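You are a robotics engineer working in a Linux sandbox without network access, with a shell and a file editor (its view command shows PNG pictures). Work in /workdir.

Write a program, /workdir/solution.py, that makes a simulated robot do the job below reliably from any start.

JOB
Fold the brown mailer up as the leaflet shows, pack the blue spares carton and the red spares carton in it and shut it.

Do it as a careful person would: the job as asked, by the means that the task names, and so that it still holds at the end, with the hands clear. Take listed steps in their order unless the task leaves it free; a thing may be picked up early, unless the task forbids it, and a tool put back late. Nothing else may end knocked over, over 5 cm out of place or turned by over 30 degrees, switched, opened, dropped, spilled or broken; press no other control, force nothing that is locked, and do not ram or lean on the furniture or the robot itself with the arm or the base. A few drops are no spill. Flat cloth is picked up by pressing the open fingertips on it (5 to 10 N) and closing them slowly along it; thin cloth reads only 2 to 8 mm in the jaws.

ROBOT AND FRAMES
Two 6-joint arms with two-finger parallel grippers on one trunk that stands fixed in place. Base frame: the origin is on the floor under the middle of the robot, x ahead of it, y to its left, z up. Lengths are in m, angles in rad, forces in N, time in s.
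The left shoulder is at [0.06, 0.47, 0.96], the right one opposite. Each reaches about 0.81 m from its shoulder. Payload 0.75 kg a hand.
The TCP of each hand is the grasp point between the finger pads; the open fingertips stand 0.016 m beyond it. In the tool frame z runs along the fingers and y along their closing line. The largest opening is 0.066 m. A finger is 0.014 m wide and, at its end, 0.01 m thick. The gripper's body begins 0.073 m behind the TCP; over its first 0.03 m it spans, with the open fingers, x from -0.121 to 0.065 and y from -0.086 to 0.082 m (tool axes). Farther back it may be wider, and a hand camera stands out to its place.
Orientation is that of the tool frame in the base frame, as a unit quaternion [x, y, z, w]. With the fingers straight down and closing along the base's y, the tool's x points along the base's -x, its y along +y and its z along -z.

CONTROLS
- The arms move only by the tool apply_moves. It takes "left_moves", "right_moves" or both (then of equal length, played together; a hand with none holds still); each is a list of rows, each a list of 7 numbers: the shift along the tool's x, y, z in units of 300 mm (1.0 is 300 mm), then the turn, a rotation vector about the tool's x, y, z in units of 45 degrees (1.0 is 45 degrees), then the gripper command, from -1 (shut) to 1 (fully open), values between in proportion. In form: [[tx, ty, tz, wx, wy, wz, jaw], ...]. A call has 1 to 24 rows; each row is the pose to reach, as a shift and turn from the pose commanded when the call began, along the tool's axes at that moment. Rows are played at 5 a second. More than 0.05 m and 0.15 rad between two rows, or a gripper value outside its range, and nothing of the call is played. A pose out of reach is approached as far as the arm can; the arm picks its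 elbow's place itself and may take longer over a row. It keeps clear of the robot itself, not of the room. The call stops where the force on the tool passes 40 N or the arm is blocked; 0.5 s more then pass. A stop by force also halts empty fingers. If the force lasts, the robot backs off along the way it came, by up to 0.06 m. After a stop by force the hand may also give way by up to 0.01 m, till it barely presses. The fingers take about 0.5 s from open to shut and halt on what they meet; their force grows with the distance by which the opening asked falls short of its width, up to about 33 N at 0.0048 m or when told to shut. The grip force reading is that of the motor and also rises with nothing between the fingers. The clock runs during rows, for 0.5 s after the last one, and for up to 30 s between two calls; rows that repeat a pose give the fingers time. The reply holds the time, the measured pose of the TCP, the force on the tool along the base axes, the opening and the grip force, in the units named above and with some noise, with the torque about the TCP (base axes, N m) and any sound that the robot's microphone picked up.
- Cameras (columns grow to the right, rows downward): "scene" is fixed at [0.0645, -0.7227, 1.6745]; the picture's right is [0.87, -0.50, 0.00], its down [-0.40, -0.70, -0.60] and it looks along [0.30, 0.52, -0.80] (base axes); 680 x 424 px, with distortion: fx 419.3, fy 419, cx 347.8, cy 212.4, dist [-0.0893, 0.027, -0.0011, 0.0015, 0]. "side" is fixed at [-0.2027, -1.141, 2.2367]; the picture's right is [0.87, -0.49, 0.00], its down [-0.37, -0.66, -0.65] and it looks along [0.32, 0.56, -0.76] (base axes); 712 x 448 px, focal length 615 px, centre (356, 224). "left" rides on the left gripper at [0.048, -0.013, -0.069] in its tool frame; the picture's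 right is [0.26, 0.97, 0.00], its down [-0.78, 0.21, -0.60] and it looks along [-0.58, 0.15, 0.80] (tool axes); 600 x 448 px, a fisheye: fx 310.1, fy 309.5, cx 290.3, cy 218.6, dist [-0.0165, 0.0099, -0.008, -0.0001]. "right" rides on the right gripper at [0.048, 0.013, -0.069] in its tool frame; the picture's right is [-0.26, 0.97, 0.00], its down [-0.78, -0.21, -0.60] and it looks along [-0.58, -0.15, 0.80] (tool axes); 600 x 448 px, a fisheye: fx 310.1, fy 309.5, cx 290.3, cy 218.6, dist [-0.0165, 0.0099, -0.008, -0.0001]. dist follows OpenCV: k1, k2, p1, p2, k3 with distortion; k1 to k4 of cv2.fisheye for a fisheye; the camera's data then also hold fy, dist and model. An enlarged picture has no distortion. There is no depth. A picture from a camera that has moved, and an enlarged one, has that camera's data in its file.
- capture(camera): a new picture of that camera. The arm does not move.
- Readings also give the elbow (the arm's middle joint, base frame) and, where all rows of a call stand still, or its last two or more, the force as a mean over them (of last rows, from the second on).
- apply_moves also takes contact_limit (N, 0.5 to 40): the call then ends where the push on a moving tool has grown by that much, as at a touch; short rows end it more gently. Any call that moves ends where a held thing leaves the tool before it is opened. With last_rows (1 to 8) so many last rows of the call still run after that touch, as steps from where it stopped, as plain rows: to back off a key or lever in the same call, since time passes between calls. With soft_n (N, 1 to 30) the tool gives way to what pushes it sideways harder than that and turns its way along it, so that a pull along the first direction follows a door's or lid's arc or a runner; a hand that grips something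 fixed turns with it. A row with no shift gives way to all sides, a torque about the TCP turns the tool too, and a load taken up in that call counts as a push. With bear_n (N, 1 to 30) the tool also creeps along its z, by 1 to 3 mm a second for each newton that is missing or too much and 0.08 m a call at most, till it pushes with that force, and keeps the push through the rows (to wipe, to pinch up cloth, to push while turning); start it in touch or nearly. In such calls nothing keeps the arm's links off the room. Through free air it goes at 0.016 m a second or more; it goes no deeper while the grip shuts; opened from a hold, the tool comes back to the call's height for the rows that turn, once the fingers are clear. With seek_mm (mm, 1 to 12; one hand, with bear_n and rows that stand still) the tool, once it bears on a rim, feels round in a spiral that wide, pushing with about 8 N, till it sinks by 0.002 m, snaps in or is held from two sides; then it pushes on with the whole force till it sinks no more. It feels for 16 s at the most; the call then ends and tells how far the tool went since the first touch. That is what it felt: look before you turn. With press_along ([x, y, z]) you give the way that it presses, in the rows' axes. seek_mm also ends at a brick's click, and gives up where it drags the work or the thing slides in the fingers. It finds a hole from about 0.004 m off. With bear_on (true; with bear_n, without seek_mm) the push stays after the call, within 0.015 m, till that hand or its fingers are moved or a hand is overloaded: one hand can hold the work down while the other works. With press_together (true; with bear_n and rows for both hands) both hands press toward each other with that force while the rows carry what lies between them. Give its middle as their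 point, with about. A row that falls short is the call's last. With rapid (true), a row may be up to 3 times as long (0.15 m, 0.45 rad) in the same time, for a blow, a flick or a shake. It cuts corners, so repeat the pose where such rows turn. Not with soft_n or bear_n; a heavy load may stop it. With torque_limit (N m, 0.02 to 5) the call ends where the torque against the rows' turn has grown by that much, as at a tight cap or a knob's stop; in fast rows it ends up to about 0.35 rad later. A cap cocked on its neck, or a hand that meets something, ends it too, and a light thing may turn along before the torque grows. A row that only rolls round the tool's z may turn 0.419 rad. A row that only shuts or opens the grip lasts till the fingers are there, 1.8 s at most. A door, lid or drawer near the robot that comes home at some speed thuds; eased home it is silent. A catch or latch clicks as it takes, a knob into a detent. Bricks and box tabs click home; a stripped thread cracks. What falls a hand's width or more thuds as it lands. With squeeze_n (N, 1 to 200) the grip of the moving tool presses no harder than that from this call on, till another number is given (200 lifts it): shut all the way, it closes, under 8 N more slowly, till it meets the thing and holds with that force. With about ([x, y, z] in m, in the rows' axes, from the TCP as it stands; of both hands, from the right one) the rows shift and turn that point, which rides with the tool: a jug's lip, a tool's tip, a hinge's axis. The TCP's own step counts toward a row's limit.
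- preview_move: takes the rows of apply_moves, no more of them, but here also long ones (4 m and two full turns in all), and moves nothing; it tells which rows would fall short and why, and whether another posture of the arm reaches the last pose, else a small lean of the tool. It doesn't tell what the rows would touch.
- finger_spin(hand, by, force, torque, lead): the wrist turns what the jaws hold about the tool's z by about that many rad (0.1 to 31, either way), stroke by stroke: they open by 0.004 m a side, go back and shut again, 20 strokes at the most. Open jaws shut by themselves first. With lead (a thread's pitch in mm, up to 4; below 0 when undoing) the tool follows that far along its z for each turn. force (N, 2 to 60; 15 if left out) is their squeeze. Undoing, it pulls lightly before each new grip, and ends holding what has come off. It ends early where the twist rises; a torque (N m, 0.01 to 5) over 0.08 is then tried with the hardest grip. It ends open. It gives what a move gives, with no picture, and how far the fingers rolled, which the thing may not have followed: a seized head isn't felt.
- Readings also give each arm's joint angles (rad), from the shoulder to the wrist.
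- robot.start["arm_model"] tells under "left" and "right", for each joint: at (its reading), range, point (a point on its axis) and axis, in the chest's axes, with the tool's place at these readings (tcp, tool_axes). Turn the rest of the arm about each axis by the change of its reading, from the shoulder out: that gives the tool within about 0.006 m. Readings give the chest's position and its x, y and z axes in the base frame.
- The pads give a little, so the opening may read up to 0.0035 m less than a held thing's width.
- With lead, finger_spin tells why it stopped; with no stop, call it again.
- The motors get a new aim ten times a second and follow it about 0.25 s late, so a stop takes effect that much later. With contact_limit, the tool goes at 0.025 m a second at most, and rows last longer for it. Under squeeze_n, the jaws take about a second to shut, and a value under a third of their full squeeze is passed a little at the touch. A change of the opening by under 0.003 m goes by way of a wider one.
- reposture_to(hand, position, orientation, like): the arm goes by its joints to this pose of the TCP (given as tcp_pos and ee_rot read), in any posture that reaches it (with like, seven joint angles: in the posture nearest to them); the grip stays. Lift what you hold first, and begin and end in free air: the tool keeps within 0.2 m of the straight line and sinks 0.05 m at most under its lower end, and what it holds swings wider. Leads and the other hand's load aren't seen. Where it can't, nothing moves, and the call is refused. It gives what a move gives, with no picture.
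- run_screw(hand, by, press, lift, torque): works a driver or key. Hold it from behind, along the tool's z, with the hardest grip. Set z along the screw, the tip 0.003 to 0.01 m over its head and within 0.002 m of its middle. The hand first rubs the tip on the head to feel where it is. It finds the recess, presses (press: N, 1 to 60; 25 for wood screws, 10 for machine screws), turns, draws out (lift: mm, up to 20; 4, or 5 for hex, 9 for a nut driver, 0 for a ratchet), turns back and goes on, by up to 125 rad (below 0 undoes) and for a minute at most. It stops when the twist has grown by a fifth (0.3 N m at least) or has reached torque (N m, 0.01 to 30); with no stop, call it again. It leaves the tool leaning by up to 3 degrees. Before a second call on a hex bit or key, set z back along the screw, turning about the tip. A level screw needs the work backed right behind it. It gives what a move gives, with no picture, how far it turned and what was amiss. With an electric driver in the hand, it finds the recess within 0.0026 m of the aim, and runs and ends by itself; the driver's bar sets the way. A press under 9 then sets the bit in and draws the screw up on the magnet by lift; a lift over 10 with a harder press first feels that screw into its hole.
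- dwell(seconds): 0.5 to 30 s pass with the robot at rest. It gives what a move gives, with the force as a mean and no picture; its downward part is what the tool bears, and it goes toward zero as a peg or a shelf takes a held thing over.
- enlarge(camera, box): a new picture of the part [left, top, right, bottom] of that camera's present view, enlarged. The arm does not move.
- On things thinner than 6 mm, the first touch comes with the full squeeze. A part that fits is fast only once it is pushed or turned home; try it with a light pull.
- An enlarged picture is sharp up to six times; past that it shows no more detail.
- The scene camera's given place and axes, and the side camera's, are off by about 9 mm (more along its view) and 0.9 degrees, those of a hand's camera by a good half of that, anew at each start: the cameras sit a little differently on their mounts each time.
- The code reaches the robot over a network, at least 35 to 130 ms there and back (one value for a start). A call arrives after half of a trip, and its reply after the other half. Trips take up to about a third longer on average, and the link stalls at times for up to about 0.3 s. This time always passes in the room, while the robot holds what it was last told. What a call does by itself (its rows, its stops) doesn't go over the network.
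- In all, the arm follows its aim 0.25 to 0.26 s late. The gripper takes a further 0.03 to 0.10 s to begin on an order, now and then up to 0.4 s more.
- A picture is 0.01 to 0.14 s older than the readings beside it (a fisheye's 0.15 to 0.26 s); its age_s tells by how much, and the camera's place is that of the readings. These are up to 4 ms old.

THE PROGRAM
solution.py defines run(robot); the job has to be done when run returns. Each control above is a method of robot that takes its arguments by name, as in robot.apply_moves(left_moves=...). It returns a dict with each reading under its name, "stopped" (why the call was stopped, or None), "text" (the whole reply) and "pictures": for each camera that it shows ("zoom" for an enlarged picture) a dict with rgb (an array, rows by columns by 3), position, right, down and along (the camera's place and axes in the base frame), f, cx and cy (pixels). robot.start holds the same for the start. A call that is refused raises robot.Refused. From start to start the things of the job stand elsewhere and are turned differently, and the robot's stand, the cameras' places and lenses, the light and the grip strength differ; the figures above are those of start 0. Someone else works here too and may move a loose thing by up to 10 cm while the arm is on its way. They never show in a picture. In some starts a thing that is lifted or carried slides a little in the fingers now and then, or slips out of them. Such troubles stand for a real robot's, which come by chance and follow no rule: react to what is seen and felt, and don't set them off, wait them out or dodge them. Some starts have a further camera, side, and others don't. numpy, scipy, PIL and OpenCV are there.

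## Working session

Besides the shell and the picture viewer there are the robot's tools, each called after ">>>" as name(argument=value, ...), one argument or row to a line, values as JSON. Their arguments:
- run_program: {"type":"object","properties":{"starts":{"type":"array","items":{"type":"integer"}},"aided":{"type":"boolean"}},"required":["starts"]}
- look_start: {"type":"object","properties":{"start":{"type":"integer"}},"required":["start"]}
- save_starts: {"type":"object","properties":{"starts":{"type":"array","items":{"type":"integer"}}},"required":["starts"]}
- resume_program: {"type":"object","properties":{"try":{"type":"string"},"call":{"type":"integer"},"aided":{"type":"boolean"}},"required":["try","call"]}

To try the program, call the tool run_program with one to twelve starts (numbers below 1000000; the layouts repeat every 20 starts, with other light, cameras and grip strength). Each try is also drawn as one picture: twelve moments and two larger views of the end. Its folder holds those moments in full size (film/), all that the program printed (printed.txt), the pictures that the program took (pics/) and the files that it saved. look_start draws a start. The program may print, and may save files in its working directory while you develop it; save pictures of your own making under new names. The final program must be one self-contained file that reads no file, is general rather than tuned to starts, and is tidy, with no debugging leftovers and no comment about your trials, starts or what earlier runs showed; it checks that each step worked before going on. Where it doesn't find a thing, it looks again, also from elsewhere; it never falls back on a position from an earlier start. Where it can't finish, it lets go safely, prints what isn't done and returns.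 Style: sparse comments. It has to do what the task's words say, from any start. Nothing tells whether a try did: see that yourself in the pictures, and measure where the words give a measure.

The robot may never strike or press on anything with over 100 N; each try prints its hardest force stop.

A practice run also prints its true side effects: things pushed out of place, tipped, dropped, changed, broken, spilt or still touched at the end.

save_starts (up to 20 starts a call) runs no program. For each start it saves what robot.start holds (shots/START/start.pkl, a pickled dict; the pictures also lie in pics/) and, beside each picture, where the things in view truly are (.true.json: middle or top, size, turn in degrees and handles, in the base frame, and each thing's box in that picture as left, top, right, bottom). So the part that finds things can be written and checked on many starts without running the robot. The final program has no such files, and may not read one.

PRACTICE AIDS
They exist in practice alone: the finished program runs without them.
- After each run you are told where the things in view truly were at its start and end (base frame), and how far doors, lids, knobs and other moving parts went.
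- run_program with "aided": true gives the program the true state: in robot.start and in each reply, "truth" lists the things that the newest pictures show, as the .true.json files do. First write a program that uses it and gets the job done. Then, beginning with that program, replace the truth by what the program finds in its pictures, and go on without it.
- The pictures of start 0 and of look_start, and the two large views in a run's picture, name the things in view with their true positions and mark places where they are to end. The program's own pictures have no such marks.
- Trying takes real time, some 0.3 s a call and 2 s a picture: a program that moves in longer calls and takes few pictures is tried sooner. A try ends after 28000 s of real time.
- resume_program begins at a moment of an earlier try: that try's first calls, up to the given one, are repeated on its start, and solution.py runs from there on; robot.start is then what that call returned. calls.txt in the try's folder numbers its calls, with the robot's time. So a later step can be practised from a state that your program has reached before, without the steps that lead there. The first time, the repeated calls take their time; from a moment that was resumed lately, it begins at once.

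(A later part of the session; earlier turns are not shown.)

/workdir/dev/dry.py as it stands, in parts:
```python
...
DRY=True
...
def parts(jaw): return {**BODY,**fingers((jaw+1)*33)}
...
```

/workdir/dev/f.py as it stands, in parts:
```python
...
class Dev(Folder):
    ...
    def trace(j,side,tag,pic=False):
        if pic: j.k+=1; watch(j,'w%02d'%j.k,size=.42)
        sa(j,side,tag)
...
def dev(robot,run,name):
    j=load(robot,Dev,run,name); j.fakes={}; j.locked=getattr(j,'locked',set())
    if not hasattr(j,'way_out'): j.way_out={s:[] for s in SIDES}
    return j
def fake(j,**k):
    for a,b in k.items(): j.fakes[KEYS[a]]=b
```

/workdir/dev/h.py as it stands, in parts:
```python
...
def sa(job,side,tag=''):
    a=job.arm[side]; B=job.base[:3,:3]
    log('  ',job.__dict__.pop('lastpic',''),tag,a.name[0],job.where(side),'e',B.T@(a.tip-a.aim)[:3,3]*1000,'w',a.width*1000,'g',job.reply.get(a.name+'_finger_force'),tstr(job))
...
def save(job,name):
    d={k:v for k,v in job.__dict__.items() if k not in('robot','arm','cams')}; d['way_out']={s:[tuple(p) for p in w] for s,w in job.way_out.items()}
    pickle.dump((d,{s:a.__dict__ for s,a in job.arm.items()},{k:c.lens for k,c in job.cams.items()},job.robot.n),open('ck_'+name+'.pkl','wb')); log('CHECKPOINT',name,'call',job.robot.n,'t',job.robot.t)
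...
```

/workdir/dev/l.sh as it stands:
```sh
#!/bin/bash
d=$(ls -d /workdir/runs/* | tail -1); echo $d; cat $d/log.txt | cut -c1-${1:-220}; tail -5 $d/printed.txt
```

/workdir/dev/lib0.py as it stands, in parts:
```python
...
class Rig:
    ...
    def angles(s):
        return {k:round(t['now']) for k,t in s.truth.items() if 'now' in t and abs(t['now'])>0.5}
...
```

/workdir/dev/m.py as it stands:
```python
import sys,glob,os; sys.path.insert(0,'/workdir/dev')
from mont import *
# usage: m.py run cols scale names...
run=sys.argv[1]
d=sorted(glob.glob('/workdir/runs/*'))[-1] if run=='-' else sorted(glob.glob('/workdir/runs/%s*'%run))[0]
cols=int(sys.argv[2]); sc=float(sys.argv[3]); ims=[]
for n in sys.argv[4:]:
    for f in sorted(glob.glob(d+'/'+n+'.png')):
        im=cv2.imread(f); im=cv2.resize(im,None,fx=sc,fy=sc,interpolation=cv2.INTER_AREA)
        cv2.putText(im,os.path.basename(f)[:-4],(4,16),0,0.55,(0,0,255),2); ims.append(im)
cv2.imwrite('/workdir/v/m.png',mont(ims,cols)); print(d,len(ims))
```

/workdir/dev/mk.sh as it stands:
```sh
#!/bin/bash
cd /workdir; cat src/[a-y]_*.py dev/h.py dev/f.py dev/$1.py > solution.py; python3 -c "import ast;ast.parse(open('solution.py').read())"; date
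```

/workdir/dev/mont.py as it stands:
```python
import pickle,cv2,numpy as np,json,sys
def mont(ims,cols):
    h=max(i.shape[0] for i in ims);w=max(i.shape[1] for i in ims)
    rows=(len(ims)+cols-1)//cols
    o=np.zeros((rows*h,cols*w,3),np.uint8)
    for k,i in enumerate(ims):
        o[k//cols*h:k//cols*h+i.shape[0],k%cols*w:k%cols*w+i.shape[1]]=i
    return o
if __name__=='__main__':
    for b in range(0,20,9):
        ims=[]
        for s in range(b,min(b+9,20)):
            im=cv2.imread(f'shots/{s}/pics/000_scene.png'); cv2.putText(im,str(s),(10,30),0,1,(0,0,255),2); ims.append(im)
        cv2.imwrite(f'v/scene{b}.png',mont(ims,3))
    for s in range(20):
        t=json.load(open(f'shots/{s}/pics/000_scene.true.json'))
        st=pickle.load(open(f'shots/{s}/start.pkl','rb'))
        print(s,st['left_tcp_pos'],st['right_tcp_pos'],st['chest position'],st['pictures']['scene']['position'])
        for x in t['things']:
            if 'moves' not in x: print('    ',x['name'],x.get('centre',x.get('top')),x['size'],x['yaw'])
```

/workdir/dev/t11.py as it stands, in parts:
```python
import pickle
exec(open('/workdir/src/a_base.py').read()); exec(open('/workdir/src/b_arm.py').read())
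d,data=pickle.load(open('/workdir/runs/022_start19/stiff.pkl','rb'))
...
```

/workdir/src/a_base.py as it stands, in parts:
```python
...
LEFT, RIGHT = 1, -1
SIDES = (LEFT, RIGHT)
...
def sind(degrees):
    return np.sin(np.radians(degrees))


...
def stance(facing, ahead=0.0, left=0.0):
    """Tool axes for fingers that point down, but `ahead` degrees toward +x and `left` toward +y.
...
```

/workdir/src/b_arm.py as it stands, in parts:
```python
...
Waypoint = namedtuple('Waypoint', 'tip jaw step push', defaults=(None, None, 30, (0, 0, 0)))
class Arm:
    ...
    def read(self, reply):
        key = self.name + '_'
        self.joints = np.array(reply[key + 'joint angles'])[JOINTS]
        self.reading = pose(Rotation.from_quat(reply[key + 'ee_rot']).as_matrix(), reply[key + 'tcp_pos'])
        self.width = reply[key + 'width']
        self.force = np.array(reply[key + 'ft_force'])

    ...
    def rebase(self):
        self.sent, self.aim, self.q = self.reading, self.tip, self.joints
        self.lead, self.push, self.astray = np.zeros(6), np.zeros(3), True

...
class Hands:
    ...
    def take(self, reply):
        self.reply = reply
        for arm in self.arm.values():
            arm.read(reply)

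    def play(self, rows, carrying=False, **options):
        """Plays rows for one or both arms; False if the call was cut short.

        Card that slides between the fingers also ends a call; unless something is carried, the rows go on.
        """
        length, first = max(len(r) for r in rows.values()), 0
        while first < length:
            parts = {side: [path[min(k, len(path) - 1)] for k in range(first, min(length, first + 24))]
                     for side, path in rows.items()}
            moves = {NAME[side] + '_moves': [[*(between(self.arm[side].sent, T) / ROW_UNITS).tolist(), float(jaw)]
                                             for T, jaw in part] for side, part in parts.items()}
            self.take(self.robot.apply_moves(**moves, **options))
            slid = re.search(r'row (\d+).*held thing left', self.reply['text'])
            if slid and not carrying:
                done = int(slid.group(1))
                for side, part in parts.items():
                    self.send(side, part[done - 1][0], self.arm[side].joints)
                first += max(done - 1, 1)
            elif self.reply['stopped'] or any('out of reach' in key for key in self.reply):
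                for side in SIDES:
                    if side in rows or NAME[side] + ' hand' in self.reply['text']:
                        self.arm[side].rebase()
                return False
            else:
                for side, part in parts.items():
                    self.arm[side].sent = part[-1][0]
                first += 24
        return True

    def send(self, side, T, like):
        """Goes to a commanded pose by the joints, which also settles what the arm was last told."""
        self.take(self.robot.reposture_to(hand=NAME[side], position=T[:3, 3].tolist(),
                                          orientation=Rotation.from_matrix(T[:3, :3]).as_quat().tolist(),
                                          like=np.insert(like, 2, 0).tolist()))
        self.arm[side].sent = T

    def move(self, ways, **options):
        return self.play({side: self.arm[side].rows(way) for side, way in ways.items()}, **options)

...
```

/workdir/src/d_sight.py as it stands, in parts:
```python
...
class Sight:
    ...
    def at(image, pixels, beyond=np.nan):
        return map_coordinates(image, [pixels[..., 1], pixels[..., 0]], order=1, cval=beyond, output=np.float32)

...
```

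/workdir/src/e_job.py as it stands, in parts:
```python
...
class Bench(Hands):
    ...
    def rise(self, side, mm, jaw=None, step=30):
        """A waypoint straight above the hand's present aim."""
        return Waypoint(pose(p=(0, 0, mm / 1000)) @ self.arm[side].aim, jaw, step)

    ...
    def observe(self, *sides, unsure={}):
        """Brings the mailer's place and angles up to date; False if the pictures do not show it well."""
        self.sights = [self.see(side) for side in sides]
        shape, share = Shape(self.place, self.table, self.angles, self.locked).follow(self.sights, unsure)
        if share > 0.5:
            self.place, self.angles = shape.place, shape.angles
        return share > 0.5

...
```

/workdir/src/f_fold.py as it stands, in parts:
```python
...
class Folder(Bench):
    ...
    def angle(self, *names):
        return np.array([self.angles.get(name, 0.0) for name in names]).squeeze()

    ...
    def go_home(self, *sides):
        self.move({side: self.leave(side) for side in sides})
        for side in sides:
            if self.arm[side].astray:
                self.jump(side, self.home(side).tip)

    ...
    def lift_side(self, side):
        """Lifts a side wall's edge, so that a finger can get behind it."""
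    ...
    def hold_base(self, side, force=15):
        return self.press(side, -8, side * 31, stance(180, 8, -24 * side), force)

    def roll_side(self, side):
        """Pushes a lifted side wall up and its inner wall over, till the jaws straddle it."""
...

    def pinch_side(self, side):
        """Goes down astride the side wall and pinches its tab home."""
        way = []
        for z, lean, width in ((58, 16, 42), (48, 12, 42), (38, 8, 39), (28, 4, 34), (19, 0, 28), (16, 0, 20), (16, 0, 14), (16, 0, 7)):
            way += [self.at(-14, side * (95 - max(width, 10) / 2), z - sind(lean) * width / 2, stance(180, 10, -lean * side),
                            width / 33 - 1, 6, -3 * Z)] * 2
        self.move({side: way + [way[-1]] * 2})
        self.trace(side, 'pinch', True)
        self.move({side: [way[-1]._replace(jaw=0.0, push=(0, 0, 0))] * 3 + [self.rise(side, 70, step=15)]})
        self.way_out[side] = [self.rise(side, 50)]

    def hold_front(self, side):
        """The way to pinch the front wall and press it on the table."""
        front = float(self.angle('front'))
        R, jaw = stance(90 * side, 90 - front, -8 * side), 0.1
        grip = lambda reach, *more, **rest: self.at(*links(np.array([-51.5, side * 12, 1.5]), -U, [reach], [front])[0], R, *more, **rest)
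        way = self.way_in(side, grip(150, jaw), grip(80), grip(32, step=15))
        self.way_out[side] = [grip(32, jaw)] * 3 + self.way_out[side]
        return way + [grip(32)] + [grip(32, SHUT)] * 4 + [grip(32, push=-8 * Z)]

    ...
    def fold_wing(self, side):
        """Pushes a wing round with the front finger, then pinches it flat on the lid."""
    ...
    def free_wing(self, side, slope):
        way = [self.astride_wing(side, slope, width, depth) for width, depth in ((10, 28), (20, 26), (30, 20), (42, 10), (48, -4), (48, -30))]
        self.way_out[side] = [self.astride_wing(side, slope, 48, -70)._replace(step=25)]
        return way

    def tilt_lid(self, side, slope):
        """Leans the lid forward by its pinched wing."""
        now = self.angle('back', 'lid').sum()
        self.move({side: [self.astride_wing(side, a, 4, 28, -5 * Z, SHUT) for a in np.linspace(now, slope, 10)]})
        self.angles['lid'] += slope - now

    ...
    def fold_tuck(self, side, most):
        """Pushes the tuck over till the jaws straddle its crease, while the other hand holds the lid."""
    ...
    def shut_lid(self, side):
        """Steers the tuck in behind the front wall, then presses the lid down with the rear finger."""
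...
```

```bash
cd /workdir && cat runs/056*/log.txt | cut -c1-260 | head -80; echo; cat runs/054*/log.txt | cut -c1-260; tail -30 runs/054*/calls.txt | cut -c1-200
```

```text
## o47 236 OK moved [-0.4, -0.1, -0.1] B=85 F=88 Lid=8 T=-2 lBE=91 lFE=95 rBE=90 rFE=90 rI=98 rO=90 rTp=82
   w47 touch l [-28.6, 233.8, 0.4] e [-6.6, 10.9, -0.1] w 0.1 g 24.8 B=86 F=87 Lid=6 lFE=97 rBE=89 rFE=89 rI=98 rO=90 rTp=81  | box err -3 3 0.8 tilt 0
   w48 stroke l [-28.8, 163.8, 96.8] e [-6.8, -1.3, -4.5] w 0.1 g 25.1 B=86 F=87 Lid=6 lFE=97 lI=-2 lTp=5 rBE=89 rFE=89 rI=98 rO=90 rTp=81  | box err -3 3 0.8 tilt 0
## o49 244 OK moved [-0.0, 1.1, 0.1] B=85 F=88 Lid=7 T=-2 lBE=92 lFE=97 lO=5 rBE=90 rFE=90 rI=98 rO=90 rTp=82
   w49 touch l [-27.0, 237.3, 0.3] e [-5.0, 11.4, -0.7] w 0.0 g 25.3 B=86 F=87 Lid=6 lFE=97 lI=-2 lO=4 lTp=5 rBE=89 rFE=89 rI=98 rO=90 rTp=81  | box err -3 3 0.6 tilt 0
   w50 stroke l [-30.2, 166.6, 85.2] e [-8.2, 1.3, -6.1] w 0.0 g 25.4 B=86 F=87 lFE=97 lI=13 lO=33 lTp=32 rBE=89 rFE=89 rI=98 rO=90 rTp=81  | box err -3 3 0.6 tilt 0
## o51 252 OK moved [0.4, -0.5, -0.0] B=85 F=88 Lid=7 T=-2 lBE=90(93) lFE=96 lI=3 lO=15 lTp=5 rBE=90 rFE=90 rI=98 rO=90 rTp=82
   w52 outer up l [-17.6, 102.3, 77.2] e [-8.5, -0.1, -8.1] w 42.0 g 0.1 B=86 F=87 lFE=97 lI=11 lO=80 lTp=53 rBE=89 rFE=89 rI=98 rO=90 rTp=81  | box err -4 3 0.7 tilt 0
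   w53 over l [-15.1, 77.4, 51.6] e [-7.0, 3.4, -8.9] w 42.0 g 0.1 B=86 F=87 lBE=93 lFE=97 lI=9 lO=91 lTp=88 rBE=89 rFE=89 rI=98 rO=90 rTp=81  | box err -4 3 0.7 tilt 0
   w54 pinch l [-21.4, 89.9, 10.5] e [-7.4, -0.1, -5.5] w 8.6 g 12.6 B=86 F=87 Lid=6 lBE=90 lFE=90 lI=110 lO=90 lTp=70 rI=98 rTp=82  | box err -9 1 -0.3 tilt 0
## o55 267 BAD moved [0.0, 0.0, 0.0] B=85 F=88 Lid=7 T=-2 lBE=90 lFE=90 lI=98(57) lO=90(51) lTp=82(54) rBE=90 rFE=90 rI=98 rO=90 rTp=82
CHECKPOINT box call 267 t 565.9
## o56 271 BAD moved [0.0, 0.0, 0.0] B=85 F=88 Lid=7 T=-2 lBE=90 lFE=90 lI=98(57) lO=90(51) lTp=82(54) rBE=90 rFE=90 rI=98 rO=90 rTp=82
   w57 wing l [51.0, 104.4, 98.7] e [-9.8, -4.3, -7.7] w 49.9 g 0.0 B=86 F=87 lBE=88 lFE=89 lI=58 lO=52 lTp=55 rBE=89 rFE=89 rI=98 rO=90  | box err 27 -24 17.7 tilt 86
   w58 wing l [49.3, 72.9, 103.9] e [-6.0, -0.5, -7.2] w 49.9 g 0.5 B=86 F=87 Lid=5 lBE=88 lFE=89 lI=58 lO=53 lTp=55 rBE=89 rI=98 rO=90  | box err 38 -31 17.7 tilt 91
   w59 wing flat l [50.6, 55.0, 108.1] e [-5.4, 1.0, -9.3] w 0.0 g 25.8 B=87 F=87 Lid=5 lBE=89 lFE=89 lI=58 lO=53 lTp=54 rBE=89 rFE=89  | box err 66 -72 30.7 tilt 87
## o60 286 BAD moved [0.0, 0.0, 0.0] B=85 F=88 Lid=7 T=-2 lBE=90 lFE=90 lI=98(58) lO=90(47) lTp=82(55) lW=100(1) rBE=90 rFE=90 rI=98 rO=90 rTp=82
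CHECKPOINT wing call 286 t 614.1
## o61 290 BAD moved [0.0, 0.0, 0.0] B=85 F=88 Lid=7(4) T=-2 lBE=90 lFE=90 lI=98(58) lO=90(47) lTp=82(55) lW=100(1) rBE=90 rFE=90 rI=98 rO=90 rTp=82
   w62 wing r [56.8, -101.5, 112.8] e [-3.9, 7.2, 6.3] w 49.9 g 0.0 B=88 F=87 lBE=89 lFE=89 lI=58 lO=48 lTp=55 rBE=89 rI=97 rO=90 rTp=82  | box err 70 -71 32.7 tilt 88
   w63 wing r [54.5, -70.8, 114.4] e [-0.7, 2.6, 3.3] w 49.9 g 0.0 B=88 F=87 Lid=5 lBE=89 lFE=89 lI=58 lO=48 lTp=55 rBE=89 rI=97 rO=90 rTp=82  | box err 70 -71 32.7 tilt 88
   w64 wing flat r [56.2, -54.0, 115.4] e [0.1, 0.0, -1.9] w 0.0 g 25.9 B=88 F=87 Lid=5 lBE=89 lFE=89 lI=58 lO=48 lTp=55 rBE=89 rI=97 rO=90 rTp=82  | box err 70 -71 32.7 tilt 88
CHECKPOINT clamp call 300 t 656.1
## o65 303 BAD moved [0.0, 0.0, 0.0] B=85(87) F=88 Lid=40(4) T=-2 lBE=90 lFE=90 lI=98(58) lO=90(47) lTp=82(54) lW=100 rBE=90 rFE=90 rI=98 rO=90 rTp=82 rW=176
CHECKPOINT tilt call 303 t 658.8
   w66 tuck l [-16.1, 1.4, 131.6] e [-7.2, 1.4, -12.1] w 38.8 g 0.0 B=88 F=87 Lid=5 lBE=89 lFE=89 lI=58 lO=48 lTp=55 rBE=89 rI=97 rO=90 rTp=82  | box err 70 -54 31.7 tilt 88
    holder r [21.8, -56.0, 103.9] e [-1.3, -2.0, -2.7] w 0.0 g 26.4 B=88 F=87 Lid=5 lBE=89 lFE=89 lI=58 lO=48 lTp=55 rBE=89 rI=97 rO=90 rTp=82  | box err 70 -54 31.7 tilt 88
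   w67 tuck l [-0.6, 2.8, 110.7] e [-3.0, 2.8, -4.4] w 38.8 g 0.1 B=88 F=87 lBE=89 lFE=89 lI=58 lO=48 lTp=55 rBE=89 rI=97 rO=90 rTp=82  | box err 73 -56 31.7 tilt 88
    holder r [13.6, -49.8, 104.6] e [-9.5, 4.2, -2.0] w 0.0 g 25.8 B=88 F=87 lBE=89 lFE=89 lI=58 lO=48 lTp=55 rBE=89 rI=97 rO=90 rTp=82  | box err 73 -56 31.7 tilt 88
CHECKPOINT tuck call 309 t 673.0
   w68 free l [0.2, 2.3, 110.9] e [-2.2, 2.3, -4.2] w 38.7 g 0.1 B=88 F=87 Lid=5 lBE=89 lFE=89 lI=58 lO=48 lTp=55 rI=97 rO=90 rTp=82  | box err 74 -57 31.7 tilt 88
   w69 arc l [-21.8, -5.2, 94.8] e [-8.5, -5.2, 1.6] w 39.0 g 0.1 B=88 F=87 Lid=5 lBE=89 lFE=89 lI=58 lO=48 lTp=55 rFE=89 rI=97 rO=90  | box err 63 -62 31.7 tilt 76
   w70 arc l [-27.5, -0.1, 73.3] e [-8.0, -0.1, -1.9] w 39.0 g 0.1 B=88 F=87 Lid=5 lBE=89 lFE=89 lI=58 lO=48 lTp=55 rBE=89 rI=97 rO=90  | box err 72 -55 29.7 tilt 90
   w71 open l [-43.2, 4.2, 67.8] e [-7.1, 4.2, -11.4] w 65.8 g 0.1 B=88 F=87 Lid=5 lBE=89 lFE=89 lI=58 lO=48 lTp=55 rBE=89 rI=97 rO=90  | box err 71 -55 29.7 tilt 88
   w72 down l [-49.4, 6.9, 41.2] e [-10.2, 6.9, -17.5] w 65.8 g 0.1 B=88 F=87 Lid=5 lBE=89 lFE=89 lI=58 lO=48 lTp=55 rBE=89 rI=97 rO=90  | box err 71 -55 29.7 tilt 88
## o73 326 BAD moved [0.0, 0.0, 0.0] B=85(88) F=88 Lid=93 T=88 lBE=90 lFE=90 lI=98(57) lO=90(47) lTp=82(54) lW=100(0) rBE=90 rFE=90 rI=98 rO=90 rTp=82 rW=100

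   w38 pinch r [-13.3, -75.7, 49.3] e [0.7, -1.7, -2.9] w 41.7 g 0.4 B=87 F=87 Lid=6 lFE=97 rBE=93 rFE=99 rI=8 rO=90 rTp=95  | box err -7 1 -0.6 tilt 0
   w39 pinch r [-13.5, -75.2, 43.9] e [0.5, -1.2, 0.2] w 41.6 g 0.0 B=87 F=88 Lid=6 lFE=97 rBE=93 rFE=100 rI=20 rO=90 rTp=94  | box err -8 1 -0.6 tilt 0
   TEXT 210 stopped in row 3 (right hand): the held thing left the tool; the commanded pose is now the measured one
   w40 pinch r [-14.4, -75.5, 33.7] e [-0.4, -0.0, -1.6] w 39.2 g 0.8 B=87 F=88 Lid=6 lFE=97 rBE=93 rFE=96 rI=31 rO=90 rTp=99  | box err -7 1 -0.6 tilt 0
   w41 pinch r [-15.8, -77.2, 25.3] e [-1.8, 0.8, -1.5] w 33.8 g 0.9 B=87 F=88 Lid=6 lBE=93 lFE=97 rBE=92 rFE=94 rI=49 rO=90 rTp=99  | box err -8 4 -0.6 tilt 0
   w42 pinch r [-15.7, -82.0, 15.9] e [-1.7, -1.0, -3.1] w 28.0 g 1.1 B=87 F=88 Lid=6 lBE=93 lFE=97 rBE=92 rFE=93 rI=59 rO=90 rTp=98  | box err -8 0 0.4 tilt 0
   TEXT 218 stopped in row 2 (right hand): the held thing left the tool; the commanded pose is now the measured one
   w43 pinch r [-14.4, -87.3, 15.9] e [-0.4, -2.3, -0.1] w 20.8 g 1.0 B=86 F=87 Lid=6 lBE=93 lFE=97 rBE=90 rFE=90 rI=91 rO=89 rTp=77  | box err -7 0 0.4 tilt 0
   TEXT 222 stopped in row 2 (right hand): the held thing left the tool; the commanded pose is now the measured one
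   TEXT 223 heard: click
   w44 pinch r [-15.2, -89.8, 14.5] e [-1.2, -1.8, -1.5] w 14.0 g 0.8 B=86 F=87 Lid=6 lBE=93 lFE=97 rBE=89 rFE=89 rI=99 rO=90 rTp=80  | box err -7 3 0.4 tilt 0
   w45 pinch r [-15.0, -89.7, 14.6] e [-1.0, 0.3, -1.4] w 9.0 g 21.0 B=86 F=87 Lid=6 lBE=93 lFE=97 rBE=90 rFE=90 rI=99 rO=90 rTp=81  | box err -7 2 0.4 tilt 0
## o46 232 OK moved [-2.8, -0.1, -0.2] B=86 F=88 Lid=8 T=-4 lBE=93 lFE=96 rBE=90 rFE=97(89) rI=90(97) rO=88 rTp=90(81)
CHECKPOINT right call 232 t 490.9
203 462.0 s enlarge
204 467.6 s apply_moves
205 468.7 s apply_moves
206 470.2 s apply_moves
207 470.2 s enlarge
208 471.5 s apply_moves
209 471.5 s enlarge
210 472.7 s apply_moves
211 473.5 s reposture_to
212 474.2 s apply_moves
213 474.3 s enlarge
214 475.5 s apply_moves
215 475.5 s enlarge
216 476.7 s apply_moves
217 476.8 s enlarge
218 478.1 s apply_moves
219 479.4 s reposture_to
220 480.6 s apply_moves
221 480.7 s enlarge
222 481.6 s apply_moves
223 482.4 s reposture_to
224 483.1 s apply_moves
225 483.2 s enlarge
226 484.2 s apply_moves
227 484.2 s enlarge
228 486.4 s apply_moves
229 490.9 s apply_moves
230 490.9 s enlarge
231 491.0 s capture
232 491.1 s capture
```

```bash
cd /workdir && python3 - <<'E'
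import re
p='src/b_arm.py'; s=open(p).read()
s=s.replace("""        self.reply = reply
        for arm""","""        self.reply = reply
        self.clicks += len(re.findall(r'heard:.*click', reply['text']))
        for arm""")
old=s[s.index("            if slid and not carrying:"):s.index("        return True\n\n    def send")]
new="""            if slid and not carrying:
                done = int(slid.group(1))
                for side, arm in self.arm.items():
                    self.send(side, parts[side][done - 1][0] if side in rows else arm.sent, arm.joints)
                first += max(done - 1, 1)
            elif self.reply['stopped'] or any('out of reach' in key for key in self.reply):
                for side, arm in self.arm.items():
                    if side in rows:
                        arm.rebase()
                    else:
                        self.send(side, arm.sent, arm.joints)
                return False
            else:
                for side, part in parts.items():
                    self.arm[side].sent = part[-1][0]
                first += 24
"""
s=s.replace(old,new); open(p,'w').write(s)
p='src/f_fold.py'; s=open(p).read()
old=s[s.index("    def pinch_side"):s.index("    def hold_front")]
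new='''    def pinch_side(self, side):
        """Goes down astride the side wall and strokes its tab home; False if no click was heard."""
        def grip(z, lean, width, force=3):
            return self.at(-14, side * (95 - max(width, 10) / 2), z - sind(lean) * width / 2, stance(180, 10, -lean * side),
                           width / 33 - 1, 3, -force * Z)

        clicks = self.clicks
        self.move({side: [grip(*stage) for stage in ((58, 16, 42), (48, 12, 42), (38, 8, 39), (28, 4, 34), (23, 0, 28), (22, 0, 20))]})
        self.trace(side, 'astride', True)
        for width in (10.5, 9.5, 8.8, 8):
            self.move({side: [grip(26, 0, 14)] * 4 + [grip(26, 0, width)] * 2 + [grip(13, 0, width, 4 + 4 * (10.5 - width))] * 5})
            self.trace(side, 'pinch', True)
            if self.clicks > clicks:
                break
        self.move({side: [grip(16, 0, 30, 0)] * 3 + [self.rise(side, 70, step=15)]})
        self.way_out[side] = [self.rise(side, 50)]
        return self.clicks > clicks

'''
s=s.replace(old,new); open(p,'w').write(s)
E
cat > dev/x8.py <<'E'
def locked(j,s): j.angles.update({('outer',s):89.5,('top',s):81.5,('inner',s):98,('front ear',s):89.5,('back ear',s):89.5}); j.locked|={(n,s) for n in('outer','top','inner','front ear','back ear')}
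def need(ok):
    if not ok and not DRY: raise SystemExit('abort')
def run(robot):
    j=dev(robot,'054','right'); locked(j,RIGHT); fake(j,lO=18,lW=103,rW=103)
    if not DRY:
        for s in SIDES: j.send(s,j.arm[s].sent,j.arm[s].joints); sa(j,s,'sync')
    j.move({RIGHT:j.hold_base(RIGHT)}); j.observe(LEFT); j.focus=(0,30,60); j.size=.4
    j.angles.update({('top',LEFT):0,('inner',LEFT):0})
    for k in range(3):
        j.lift_side(LEFT); j.go_home(LEFT); j.observe(LEFT,unsure={('outer',LEFT):(0,45)})
        if j.angle(('outer',LEFT))>10: break
    else: return
    j.roll_side(LEFT); j.angles.update({('outer',LEFT):90,('top',LEFT):70,('inner',LEFT):15}); j.go_home(RIGHT); save(j,'over')
    need(j.pinch_side(LEFT)); locked(j,LEFT); j.go_home(LEFT); need(j.observe(*SIDES)); save(j,'box'); j.focus=(0,0,100)
    j.move({RIGHT:j.hold_front(RIGHT)}); need(j.observe(LEFT))
    j.fold_wing(LEFT); j.move({LEFT:[Waypoint()]*15+j.free_wing(LEFT,j.angle('back','lid').sum())}); j.angles[('wing',LEFT)]=100; j.go_home(LEFT,RIGHT); need(j.observe(*SIDES,unsure={('wing',LEFT):(0,125)}))
    save(j,'wing')
    j.move({LEFT:j.hold_front(LEFT)}); j.observe(RIGHT)
    j.fold_wing(RIGHT); j.angles[('wing',RIGHT)]=176; j.go_home(LEFT); save(j,'clamp')
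    j.tilt_lid(RIGHT,125); j.observe(LEFT); save(j,'tilt')
    j.fold_tuck(LEFT,112); save(j,'tuck')
    j.move({RIGHT:j.free_wing(RIGHT,j.angle('back','lid').sum())}); j.angles[('wing',RIGHT)]=100; j.go_home(RIGHT); j.trace(LEFT,'free',True)
    j.shut_lid(LEFT); j.angles.update(lid=93,tuck=88); j.go_home(LEFT); j.observe(*SIDES)
E
sed -i 's/raise SystemExit/raise Failed/' dev/x8.py
dev/mk.sh x8; python3 dev/dry.py | cut -c1-200 | sed -n 1,22p
```

```text
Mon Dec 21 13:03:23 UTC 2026
27 hh130 | r ->[-8,-31,9] q3>76 q4 1..16 q5>32 q6 -140..-51 body(7,smallcam,r.wing) fing(0,f13,r.inner) z50 x0.24
23 hh128 | l ->[-22,230,0] q3>110 q4 -2..0 q5>35 q6 -148..-62 body(41,rail,l.wing) fing(4,f10,l.inner) z81 x0.23
 6 hh121 | l ->[-22,223,0] q3>122 q4 -2..-2 q5>35 q6 -147..-146 body(41,rail,l.wing) fing(-3,f10,l.inner) z81 x0.23
15 hh85 | l ->[-22,165,101] q3>110 q4 -2..-1 q5>36 q6 -146..-140 body(39,rail,tuck) fing(-3,f10,l.inner) z81 x0.23
 7 hh93 | l ->[-22,232,44] q3>113 q4 -1..-1 q5>43 q6 -148..-141 body(40,rail,l.wing) fing(41,f-10,l.inner) z125 x0.99
20 hh131 | l ->[-20,200,175] q3>109 q4 -1..0 q5>43 q6 -148..-56 body(42,rail,l.wing) fing(42,f10,l.inner) z125 x0.99
25 hh143 | l ->[-13,249,11] q3>111 q4 0..7 q5>26 q6 -162..-63 body(56,rail,l.wing) fing(3,f11,l.inner) z87 x0.23
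16 hh65 | l ->[-10,107,87] q3>117 q4 3..10 q5>26 q6 -162..-147 body(33,smallcam,tuck) fing(-4,f10,l.inner) z87 x0.23
 7 hh24 | l ->[-8,74,61] q3>112 q4 8..9 q5>28 q6 -146..-143 body(8,smallcam,lid) fing(8,f-10,l.front ear) z113 x0.99
27 hh17 | r ->[-20,-200,175] q3>76 q4 0..16 q5>32 q6 -140..-44 body(7,smallcam,r.wing) fing(0,f13,r.inner) z50 x0.24
17 hh132 | l ->[-14,85,22] q3>103 q4 -12..7 q5>27 q6 -142..-121 body(9,smallcam,l.wing) fing(-9,f12,l.inner) z102 x0.23
16 hh140 | l ->[-14,90,13] q3>104 q4 -12..-12 q5>40 q6 -122..-121 body(15,smallcam,l.wing) fing(-11,f12,l.inner) z94 x0.22
19 hh141 | l ->[-14,90,13] q3>104 q4 -12..-12 q5>39 q6 -122..-121 body(15,smallcam,l.wing) fing(-12,f12,l.inner) z94 x0.22
19 hh141 | l ->[-14,90,13] q3>104 q4 -12..-12 q5>39 q6 -122..-121 body(15,smallcam,l.wing) fing(-12,f12,l.inner) z94 x0.22
19 hh141 | l ->[-14,90,13] q3>104 q4 -12..-12 q5>39 q6 -122..-121 body(15,smallcam,l.wing) fing(-11,f12,l.inner) z94 x0.22
11 hh113 | l ->[-14,90,83] q3>103 q4 -12..-10 q5>40 q6 -124..-121 body(13,smallcam,lid) fing(-11,f12,l.inner) z95 x0.22
19 hh87 | l ->[-20,200,175] q3>100 q4 -10..0 q5>50 q6 -126..-56 body(13,smallcam,tuck) fing(20,f13,tuck) z164 x0.99
41 hh43 | r ->[-53,-12,33] q3>47 q4 0..2 q5>61 q6 -37..150 body(21,rail,lid) fing(-2,f-10,front) z113 x0.99
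35 hh102 | l ->[102,119,114] q3>105 q4 2..84 q5>64 q6 -52..50 body(67,rail,l.wing) fing(9,f11,l.wing) z45 x0.44
11 hh89 | l ->[59,109,107] q3>106 q4 84..90 q5>62 q6 30..36 body(53,smallcam,l.wing) fing(-4,f10,l.wing) z37 x0.40
 8 hh61 | l ->[54,73,111] q3>113 q4 91..93 q5>58 q6 29..32 body(25,mid,l.wing) fing(20,f-10,l.wing) z38 x0.40
11 hh45 | l ->[54,54,117] q3>110 q4 94..96 q5>57 q6 30..34 body(10,mid,l.wing) fing(-4,f12,l.wing) z44 x0.38
```

>>> resume_program(
  try="054_start19",
  call=232,
  aided=true,
)

```text
start 19: the program ran to its end; ended at 680 s after 93 calls; force stops 0; side effects: none; picture: runs/057_start19/film.png
truly, at the start (base frame, m): brown mailer middle [0.351, 0.015, 0.741], turned -65.0 degrees; blue spares carton middle [0.625, -0.107, 0.748], turned 157.0 degrees; brown mailer inside top [0.354, 0.017, 0.743], turned -65.0 degrees; red spares carton middle [0.524, -0.144, 0.748], turned -38.0 degrees; brown mailer right inner wall middle [0.429, -0.154, 0.741], turned to -0.0 degrees (shut 90.0, open 0.0); brown mailer right wall top middle [0.416, -0.126, 0.741], turned to -0.0 degrees (shut 90.0, open 0.0); brown mailer right outer wall middle [0.402, -0.096, 0.741], turned to -0.0 degrees (shut 90.0, open 0.0); brown mailer right front ear middle [0.326, -0.12, 0.741], turned to -0.0 degrees (shut 90.0, open 0.0); fifth rib middle [0.459, -0.373, 0.762], turned 0.0 degrees; third rib middle [0.491, -0.369, 0.762], turned 0.0 degrees; brown mailer left outer wall middle [0.3, 0.126, 0.741], turned to -0.0 degrees (shut 90.0, open 0.0); brown mailer right back ear middle [0.47, -0.054, 0.741], turned to 0.0 degrees (shut 90.0, open 0.0); brown mailer left wall top middle [0.286, 0.156, 0.741], turned to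 -0.0 degrees (shut 90.0, open 0.0); brown mailer left back ear middle [0.376, 0.15, 0.741], turned to 0.0 degrees (shut 90.0, open 0.0); brown mailer left inner wall middle [0.273, 0.184, 0.741], turned to -0.0 degrees (shut 90.0, open 0.0); seventh rib middle [0.523, -0.377, 0.762], turned 0.0 degrees
truly, at the end (base frame, m): brown mailer middle [0.395, 0.071, 0.741], turned -91.0 degrees; blue spares carton middle [0.625, -0.107, 0.748], turned 157.0 degrees; brown mailer inside top [0.399, 0.07, 0.743], turned -91.0 degrees; red spares carton middle [0.524, -0.144, 0.748], turned -38.0 degrees; brown mailer left lid wing middle [0.394, 0.149, 0.814], turned to 99.9 degrees (shut 90.0, open 0.0); brown mailer right lid wing middle [0.391, -0.007, 0.814], turned to 103.2 degrees (shut 90.0, open 0.0); brown mailer left wall top middle [0.396, 0.161, 0.8], turned to 80.7 degrees (shut 90.0, open 0.0); brown mailer right wall top middle [0.393, -0.02, 0.8], turned to 82.1 degrees (shut 90.0, open 0.0); brown mailer left outer wall middle [0.396, 0.164, 0.771], turned to 89.6 degrees (shut 90.0, open 0.0); brown mailer right outer wall middle [0.393, -0.023, 0.771], turned to 89.6 degrees (shut 90.0, open 0.0); brown mailer left front ear middle [0.368, 0.161, 0.769], turned to 89.5 degrees (shut 90.0, open 0.0); brown mailer left inner wall middle [0.396, 0.157, 0.772], turned to 98.5 degrees (shut 90.0, open 0.0); brown mailer right inner wall middle [0.393, -0.016, 0.772], turned to 97.1 degrees (shut 90.0, open 0.0); brown mailer left back ear middle [0.425, 0.16, 0.769], turned to 89.5 degrees (shut 90.0, open 0.0); brown mailer tuck flap middle [0.341, 0.071, 0.862], turned to 33.4 degrees (shut 90.0, open 0.0); brown mailer lid middle [0.405, 0.07, 0.83],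 turned to 51.0 degrees (shut 90.0, open 0.0)
truly, parts that move: brown mailer right inner wall turns from 90 (shut) to 0 (open) degrees: -0 at the start, -0 to 97.8 on the way, 97.1 at the end; brown mailer right wall top turns from 90 (shut) to 0 (open) degrees: -0 at the start, -0 to 82.1 on the way, 82.1 at the end; brown mailer right outer wall turns from 90 (shut) to 0 (open) degrees: -0 at the start, -0 to 89.6 on the way, 89.6 at the end; brown mailer right front ear turns from 90 (shut) to 0 (open) degrees: -0 at the start, -0 to 89.5 on the way, 89.5 at the end; brown mailer left outer wall turns from 90 (shut) to 0 (open) degrees: -0 at the start, -0 to 90.6 on the way, 89.6 at the end; brown mailer right back ear turns from 90 (shut) to 0 (open) degrees: 0 at the start, 0 to 89.6 on the way, 89.5 at the end; brown mailer left wall top turns from 90 (shut) to 0 (open) degrees: -0 at the start, -0.3 to 95.9 on the way, 80.7 at the end; brown mailer left back ear turns from 90 (shut) to 0 (open) degrees: 0 at the start, 0 to 94 on the way, 89.5 at the end
```

```bash
cd /workdir && dev/l.sh 230; python3 dev/m.py - 6 0.45 'w*'
```

```text
/workdir/runs/057_start19
   w46 sync l [-16.4, 200.9, 177.3] e [1.5, 1.1, 2.3] w 65.9 g 0.0 lBE=93 lFE=97 rBE=89 rFE=89 rI=98 rO=90 rTp=81  | box err -4 2 0.6 tilt 0
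    sync r [-16.9, -200.6, 176.0] e [-0.4, -0.5, 1.0] w 65.8 g 0.0 lBE=93 lFE=97 rBE=89 rFE=89 rI=98 rO=90 rTp=81  | box err -4 2 0.6 tilt 0
## o47 238 OK moved [-0.2, 0.3, -0.2] B=85 F=88 Lid=8 T=-5 lBE=92 lFE=96 rBE=90 rFE=90 rI=98 rO=90 rTp=82
   w47 touch l [-23.8, 223.0, 0.6] e [-1.8, 0.1, 0.2] w 0.1 g 24.9 B=86 F=87 Lid=6 lFE=97 rBE=89 rFE=89 rI=98 rO=90 rTp=81  | box err -4 3 0.8 tilt 0
   w48 stroke l [-24.3, 164.7, 101.4] e [-2.3, -0.4, 0.2] w 0.1 g 24.5 B=86 F=87 lFE=97 lI=12 lO=46 lTp=13 rBE=89 rFE=89 rI=98 rO=90 rTp=81  | box err -4 3 0.8 tilt 0
## o49 246 OK moved [0.3, 0.4, 0.1] B=85 F=88 Lid=8 T=-3 lBE=91 lFE=96 lO=20 rBE=90 rFE=90 rI=98 rO=90 rTp=82
   w50 outer up l [-12.3, 108.4, 85.2] e [-2.6, 1.3, -2.3] w 41.8 g 0.1 B=86 F=87 lFE=97 lI=12 lO=91 lTp=15 rBE=89 rFE=89 rI=98 rO=90 rTp=81  | box err -3 3 0.8 tilt 0
   w51 over l [-8.3, 76.5, 57.7] e [-0.2, 2.6, -2.8] w 41.9 g 0.0 B=86 F=87 lBE=94 lFE=97 lI=10 lO=91 lTp=79 rBE=89 rFE=89 rI=98 rO=90 rTp=81  | box err -3 3 0.8 tilt 0
CHECKPOINT over call 254 t 537.0
   w52 astride l [-13.5, 81.2, 24.1] e [0.5, -3.8, 2.1] w 21.4 g 11.2 B=86 F=88 Lid=6 lBE=90 lFE=90 lI=65 lO=90 lTp=96 rI=98 rTp=81  | box err -8 -1 0.8 tilt 0
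   TEXT 257 stopped in row 5 (left hand): the held thing left the tool; the commanded pose is now the measured one
   TEXT 260 heard: click
   w53 pinch l [-14.9, 93.3, 9.6] e [-0.9, 3.5, -3.4] w 10.4 g 0.4 B=86 F=88 Lid=6 lBE=90 lFE=89 lI=99 lO=90 lTp=80 rI=98 rTp=81  | box err -8 5 0.8 tilt 0
## o54 266 OK moved [-3.3, -0.6, 0.5] B=85 F=88 Lid=7 T=-3 lBE=90 lFE=90 lI=98 lO=90 lTp=82 rBE=90 rFE=90 rI=98 rO=90 rTp=82
CHECKPOINT box call 266 t 555.5
## o55 270 OK moved [-0.1, -1.5, -0.1] B=85 F=88 Lid=8 T=-4 lBE=90 lFE=90 lI=98 lO=90 lTp=82 rBE=90 rFE=90 rI=98 rO=90 rTp=82
   w56 wing l [65.1, 112.4, 107.1] e [4.9, 3.7, 0.6] w 50.0 g 0.1 B=91 F=89 lBE=90 lFE=89 lI=99 lO=90 lTp=81 lW=21 rBE=90 rI=98 rO=90 rTp=82  | box err -3 4 0.4 tilt 0
   w57 wing l [62.3, 81.1, 110.0] e [7.5, 7.7, -1.1] w 50.0 g 0.0 B=91 F=91 Lid=5 lBE=90 lFE=90 lI=99 lO=90 lTp=81 lW=99 rI=98 rO=90 rTp=82  | box err -0 -0 -1.6 tilt 2
   w58 wing flat l [58.0, 61.1, 114.5] e [2.5, 7.1, -2.8] w 4.9 g 32.8 B=87 F=91 Lid=3 lBE=89 lI=98 lO=90 lTp=81 lW=172 rI=97 rO=90 rTp=82  | box err 1 -1 -2.6 tilt 2
## o59 285 OK moved [2.9, -3.2, -2.3] B=85 F=92 Lid=8 lBE=90 lFE=90 lI=98 lO=90 lTp=82 lW=101 rBE=90 rFE=90 rI=98 rO=90 rTp=82
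CHECKPOINT wing call 285 t 599.1
## o60 289 OK moved [0.8, 1.5, -0.5] B=85 F=91 Lid=8 lBE=90 lFE=90 lI=98 lO=90 lTp=82 lW=101 rBE=90 rFE=90 rI=98 rO=90 rTp=82
   w61 wing r [66.7, -113.9, 108.1] e [7.0, -5.2, 1.6] w 49.1 g 0.0 B=90 F=91 lBE=90 lFE=90 lI=98 lO=90 lTp=81 rBE=90 rFE=90 rO=90 rTp=82 rW=23  | box err -4 1 1.2 tilt 0
   w62 wing r [57.6, -77.8, 108.6] e [3.4, -4.4, -2.5] w 49.5 g 0.4 B=90 F=91 Lid=3 lFE=90 lI=98 lO=90 lTp=81 rBE=90 rI=97 rO=90 rTp=82 rW=120  | box err -4 1 1.2 tilt 0
   w63 wing flat r [56.2, -59.2, 114.1] e [1.3, -5.2, -3.3] w 5.5 g 27.9 F=91 Lid=9 lFE=90 lI=98 lO=90 lTp=81 rBE=90 rI=97 rO=90 rTp=82 rW=172  | box err -4 1 1.2 tilt 0
CHECKPOINT clamp call 299 t 636.0
## o64 302 OK moved [2.3, 2.5, -1.5] B=91 F=92 Lid=31 T=3 lBE=90 lFE=90 lI=98 lO=90 lTp=82 lW=101 rBE=90 rFE=90 rI=98 rO=90 rTp=82 rW=177(172)
CHECKPOINT tilt call 302 t 638.6
   w65 tuck l [-12.8, -1.8, 149.0] e [-2.0, -1.8, 3.4] w 39.6 g 0.4 B=91 F=91 Lid=35 T=35 lTp=81 lW=100 rBE=90 rFE=90 rI=97 rO=90 rTp=82 rW=172  | box err -2 2 1.7 tilt 0
    holder r [20.4, -58.4, 102.5] e [-1.4, -2.4, -4.1] w 5.1 g 27.2 B=91 F=91 Lid=35 T=35 lTp=81 lW=100 rBE=90 rFE=90 rI=97 rO=90 rTp=82 rW=172  | box err -2 2 1.7 tilt 0
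   w66 tuck l [-4.5, -3.4, 124.5] e [-4.5, -3.4, 5.9] w 42.5 g 2.4 B=91 F=91 Lid=34 T=84 lTp=81 lW=100 rBE=90 rFE=90 rI=97 rO=90 rTp=82 rW=172  | box err 2 1 -0.3 tilt 0
    holder r [22.9, -60.0, 103.2] e [1.1, -4.0, -3.4] w 5.1 g 26.7 B=91 F=91 Lid=34 T=84 lTp=81 lW=100 rBE=90 rFE=90 rI=97 rO=90 rTp=82 rW=172  | box err 2 1 -0.3 tilt 0
CHECKPOINT tuck call 308 t 651.2
   w67 free l [2.0, -0.4, 122.1] e [2.1, -0.4, 3.5] w 39.7 g 1.2 B=91 F=91 Lid=42 T=66 lFE=90 lI=98 lTp=81 lW=100 rFE=90 rI=97 rTp=82 rW=103  | box err 20 1 -3.3 tilt 0
   w68 arc l [-19.8, 0.7, 92.4] e [-0.4, 0.7, -1.1] w 39.2 g 0.1 B=91 F=91 Lid=64 T=54 lFE=90 lI=98 lTp=81 lW=100 rFE=90 rI=97 rTp=82 rW=103  | box err 24 1 -3.3 tilt 2
   w69 arc l [-25.0, 1.4, 74.2] e [0.5, 1.4, -1.3] w 39.2 g 0.0 F=91 Lid=74 T=53 lFE=90 lI=98 lTp=81 lW=100 rFE=90 rI=97 rO=90 rTp=82 rW=103  | box err 24 1 -3.3 tilt 0
   w70 open l [-40.4, 1.2, 78.4] e [1.7, 1.2, -1.0] w 66.0 g 0.1 F=91 Lid=77 T=43 lFE=90 lI=98 lTp=81 lW=100 rFE=90 rI=97 rO=90 rTp=82 rW=103  | box err 23 1 -3.3 tilt 2
   w71 down l [-44.2, 0.7, 62.6] e [1.1, 0.7, 3.7] w 65.5 g 0.2 F=91 Lid=87 T=28 lFE=90 lI=98 lTp=81 lW=100 rFE=90 rI=97 rO=90 rTp=82 rW=103  | box err 18 1 -2.3 tilt 0
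## o72 325 BAD moved [0.0, 0.0, 0.0] B=91 F=92 Lid=93 T=88(33) lBE=90 lFE=90 lI=98 lO=90 lTp=82 lW=101 rBE=90 rFE=90 rI=98 rO=90 rTp=82 rW=100(103)
/workdir/runs/057_start19 26
```

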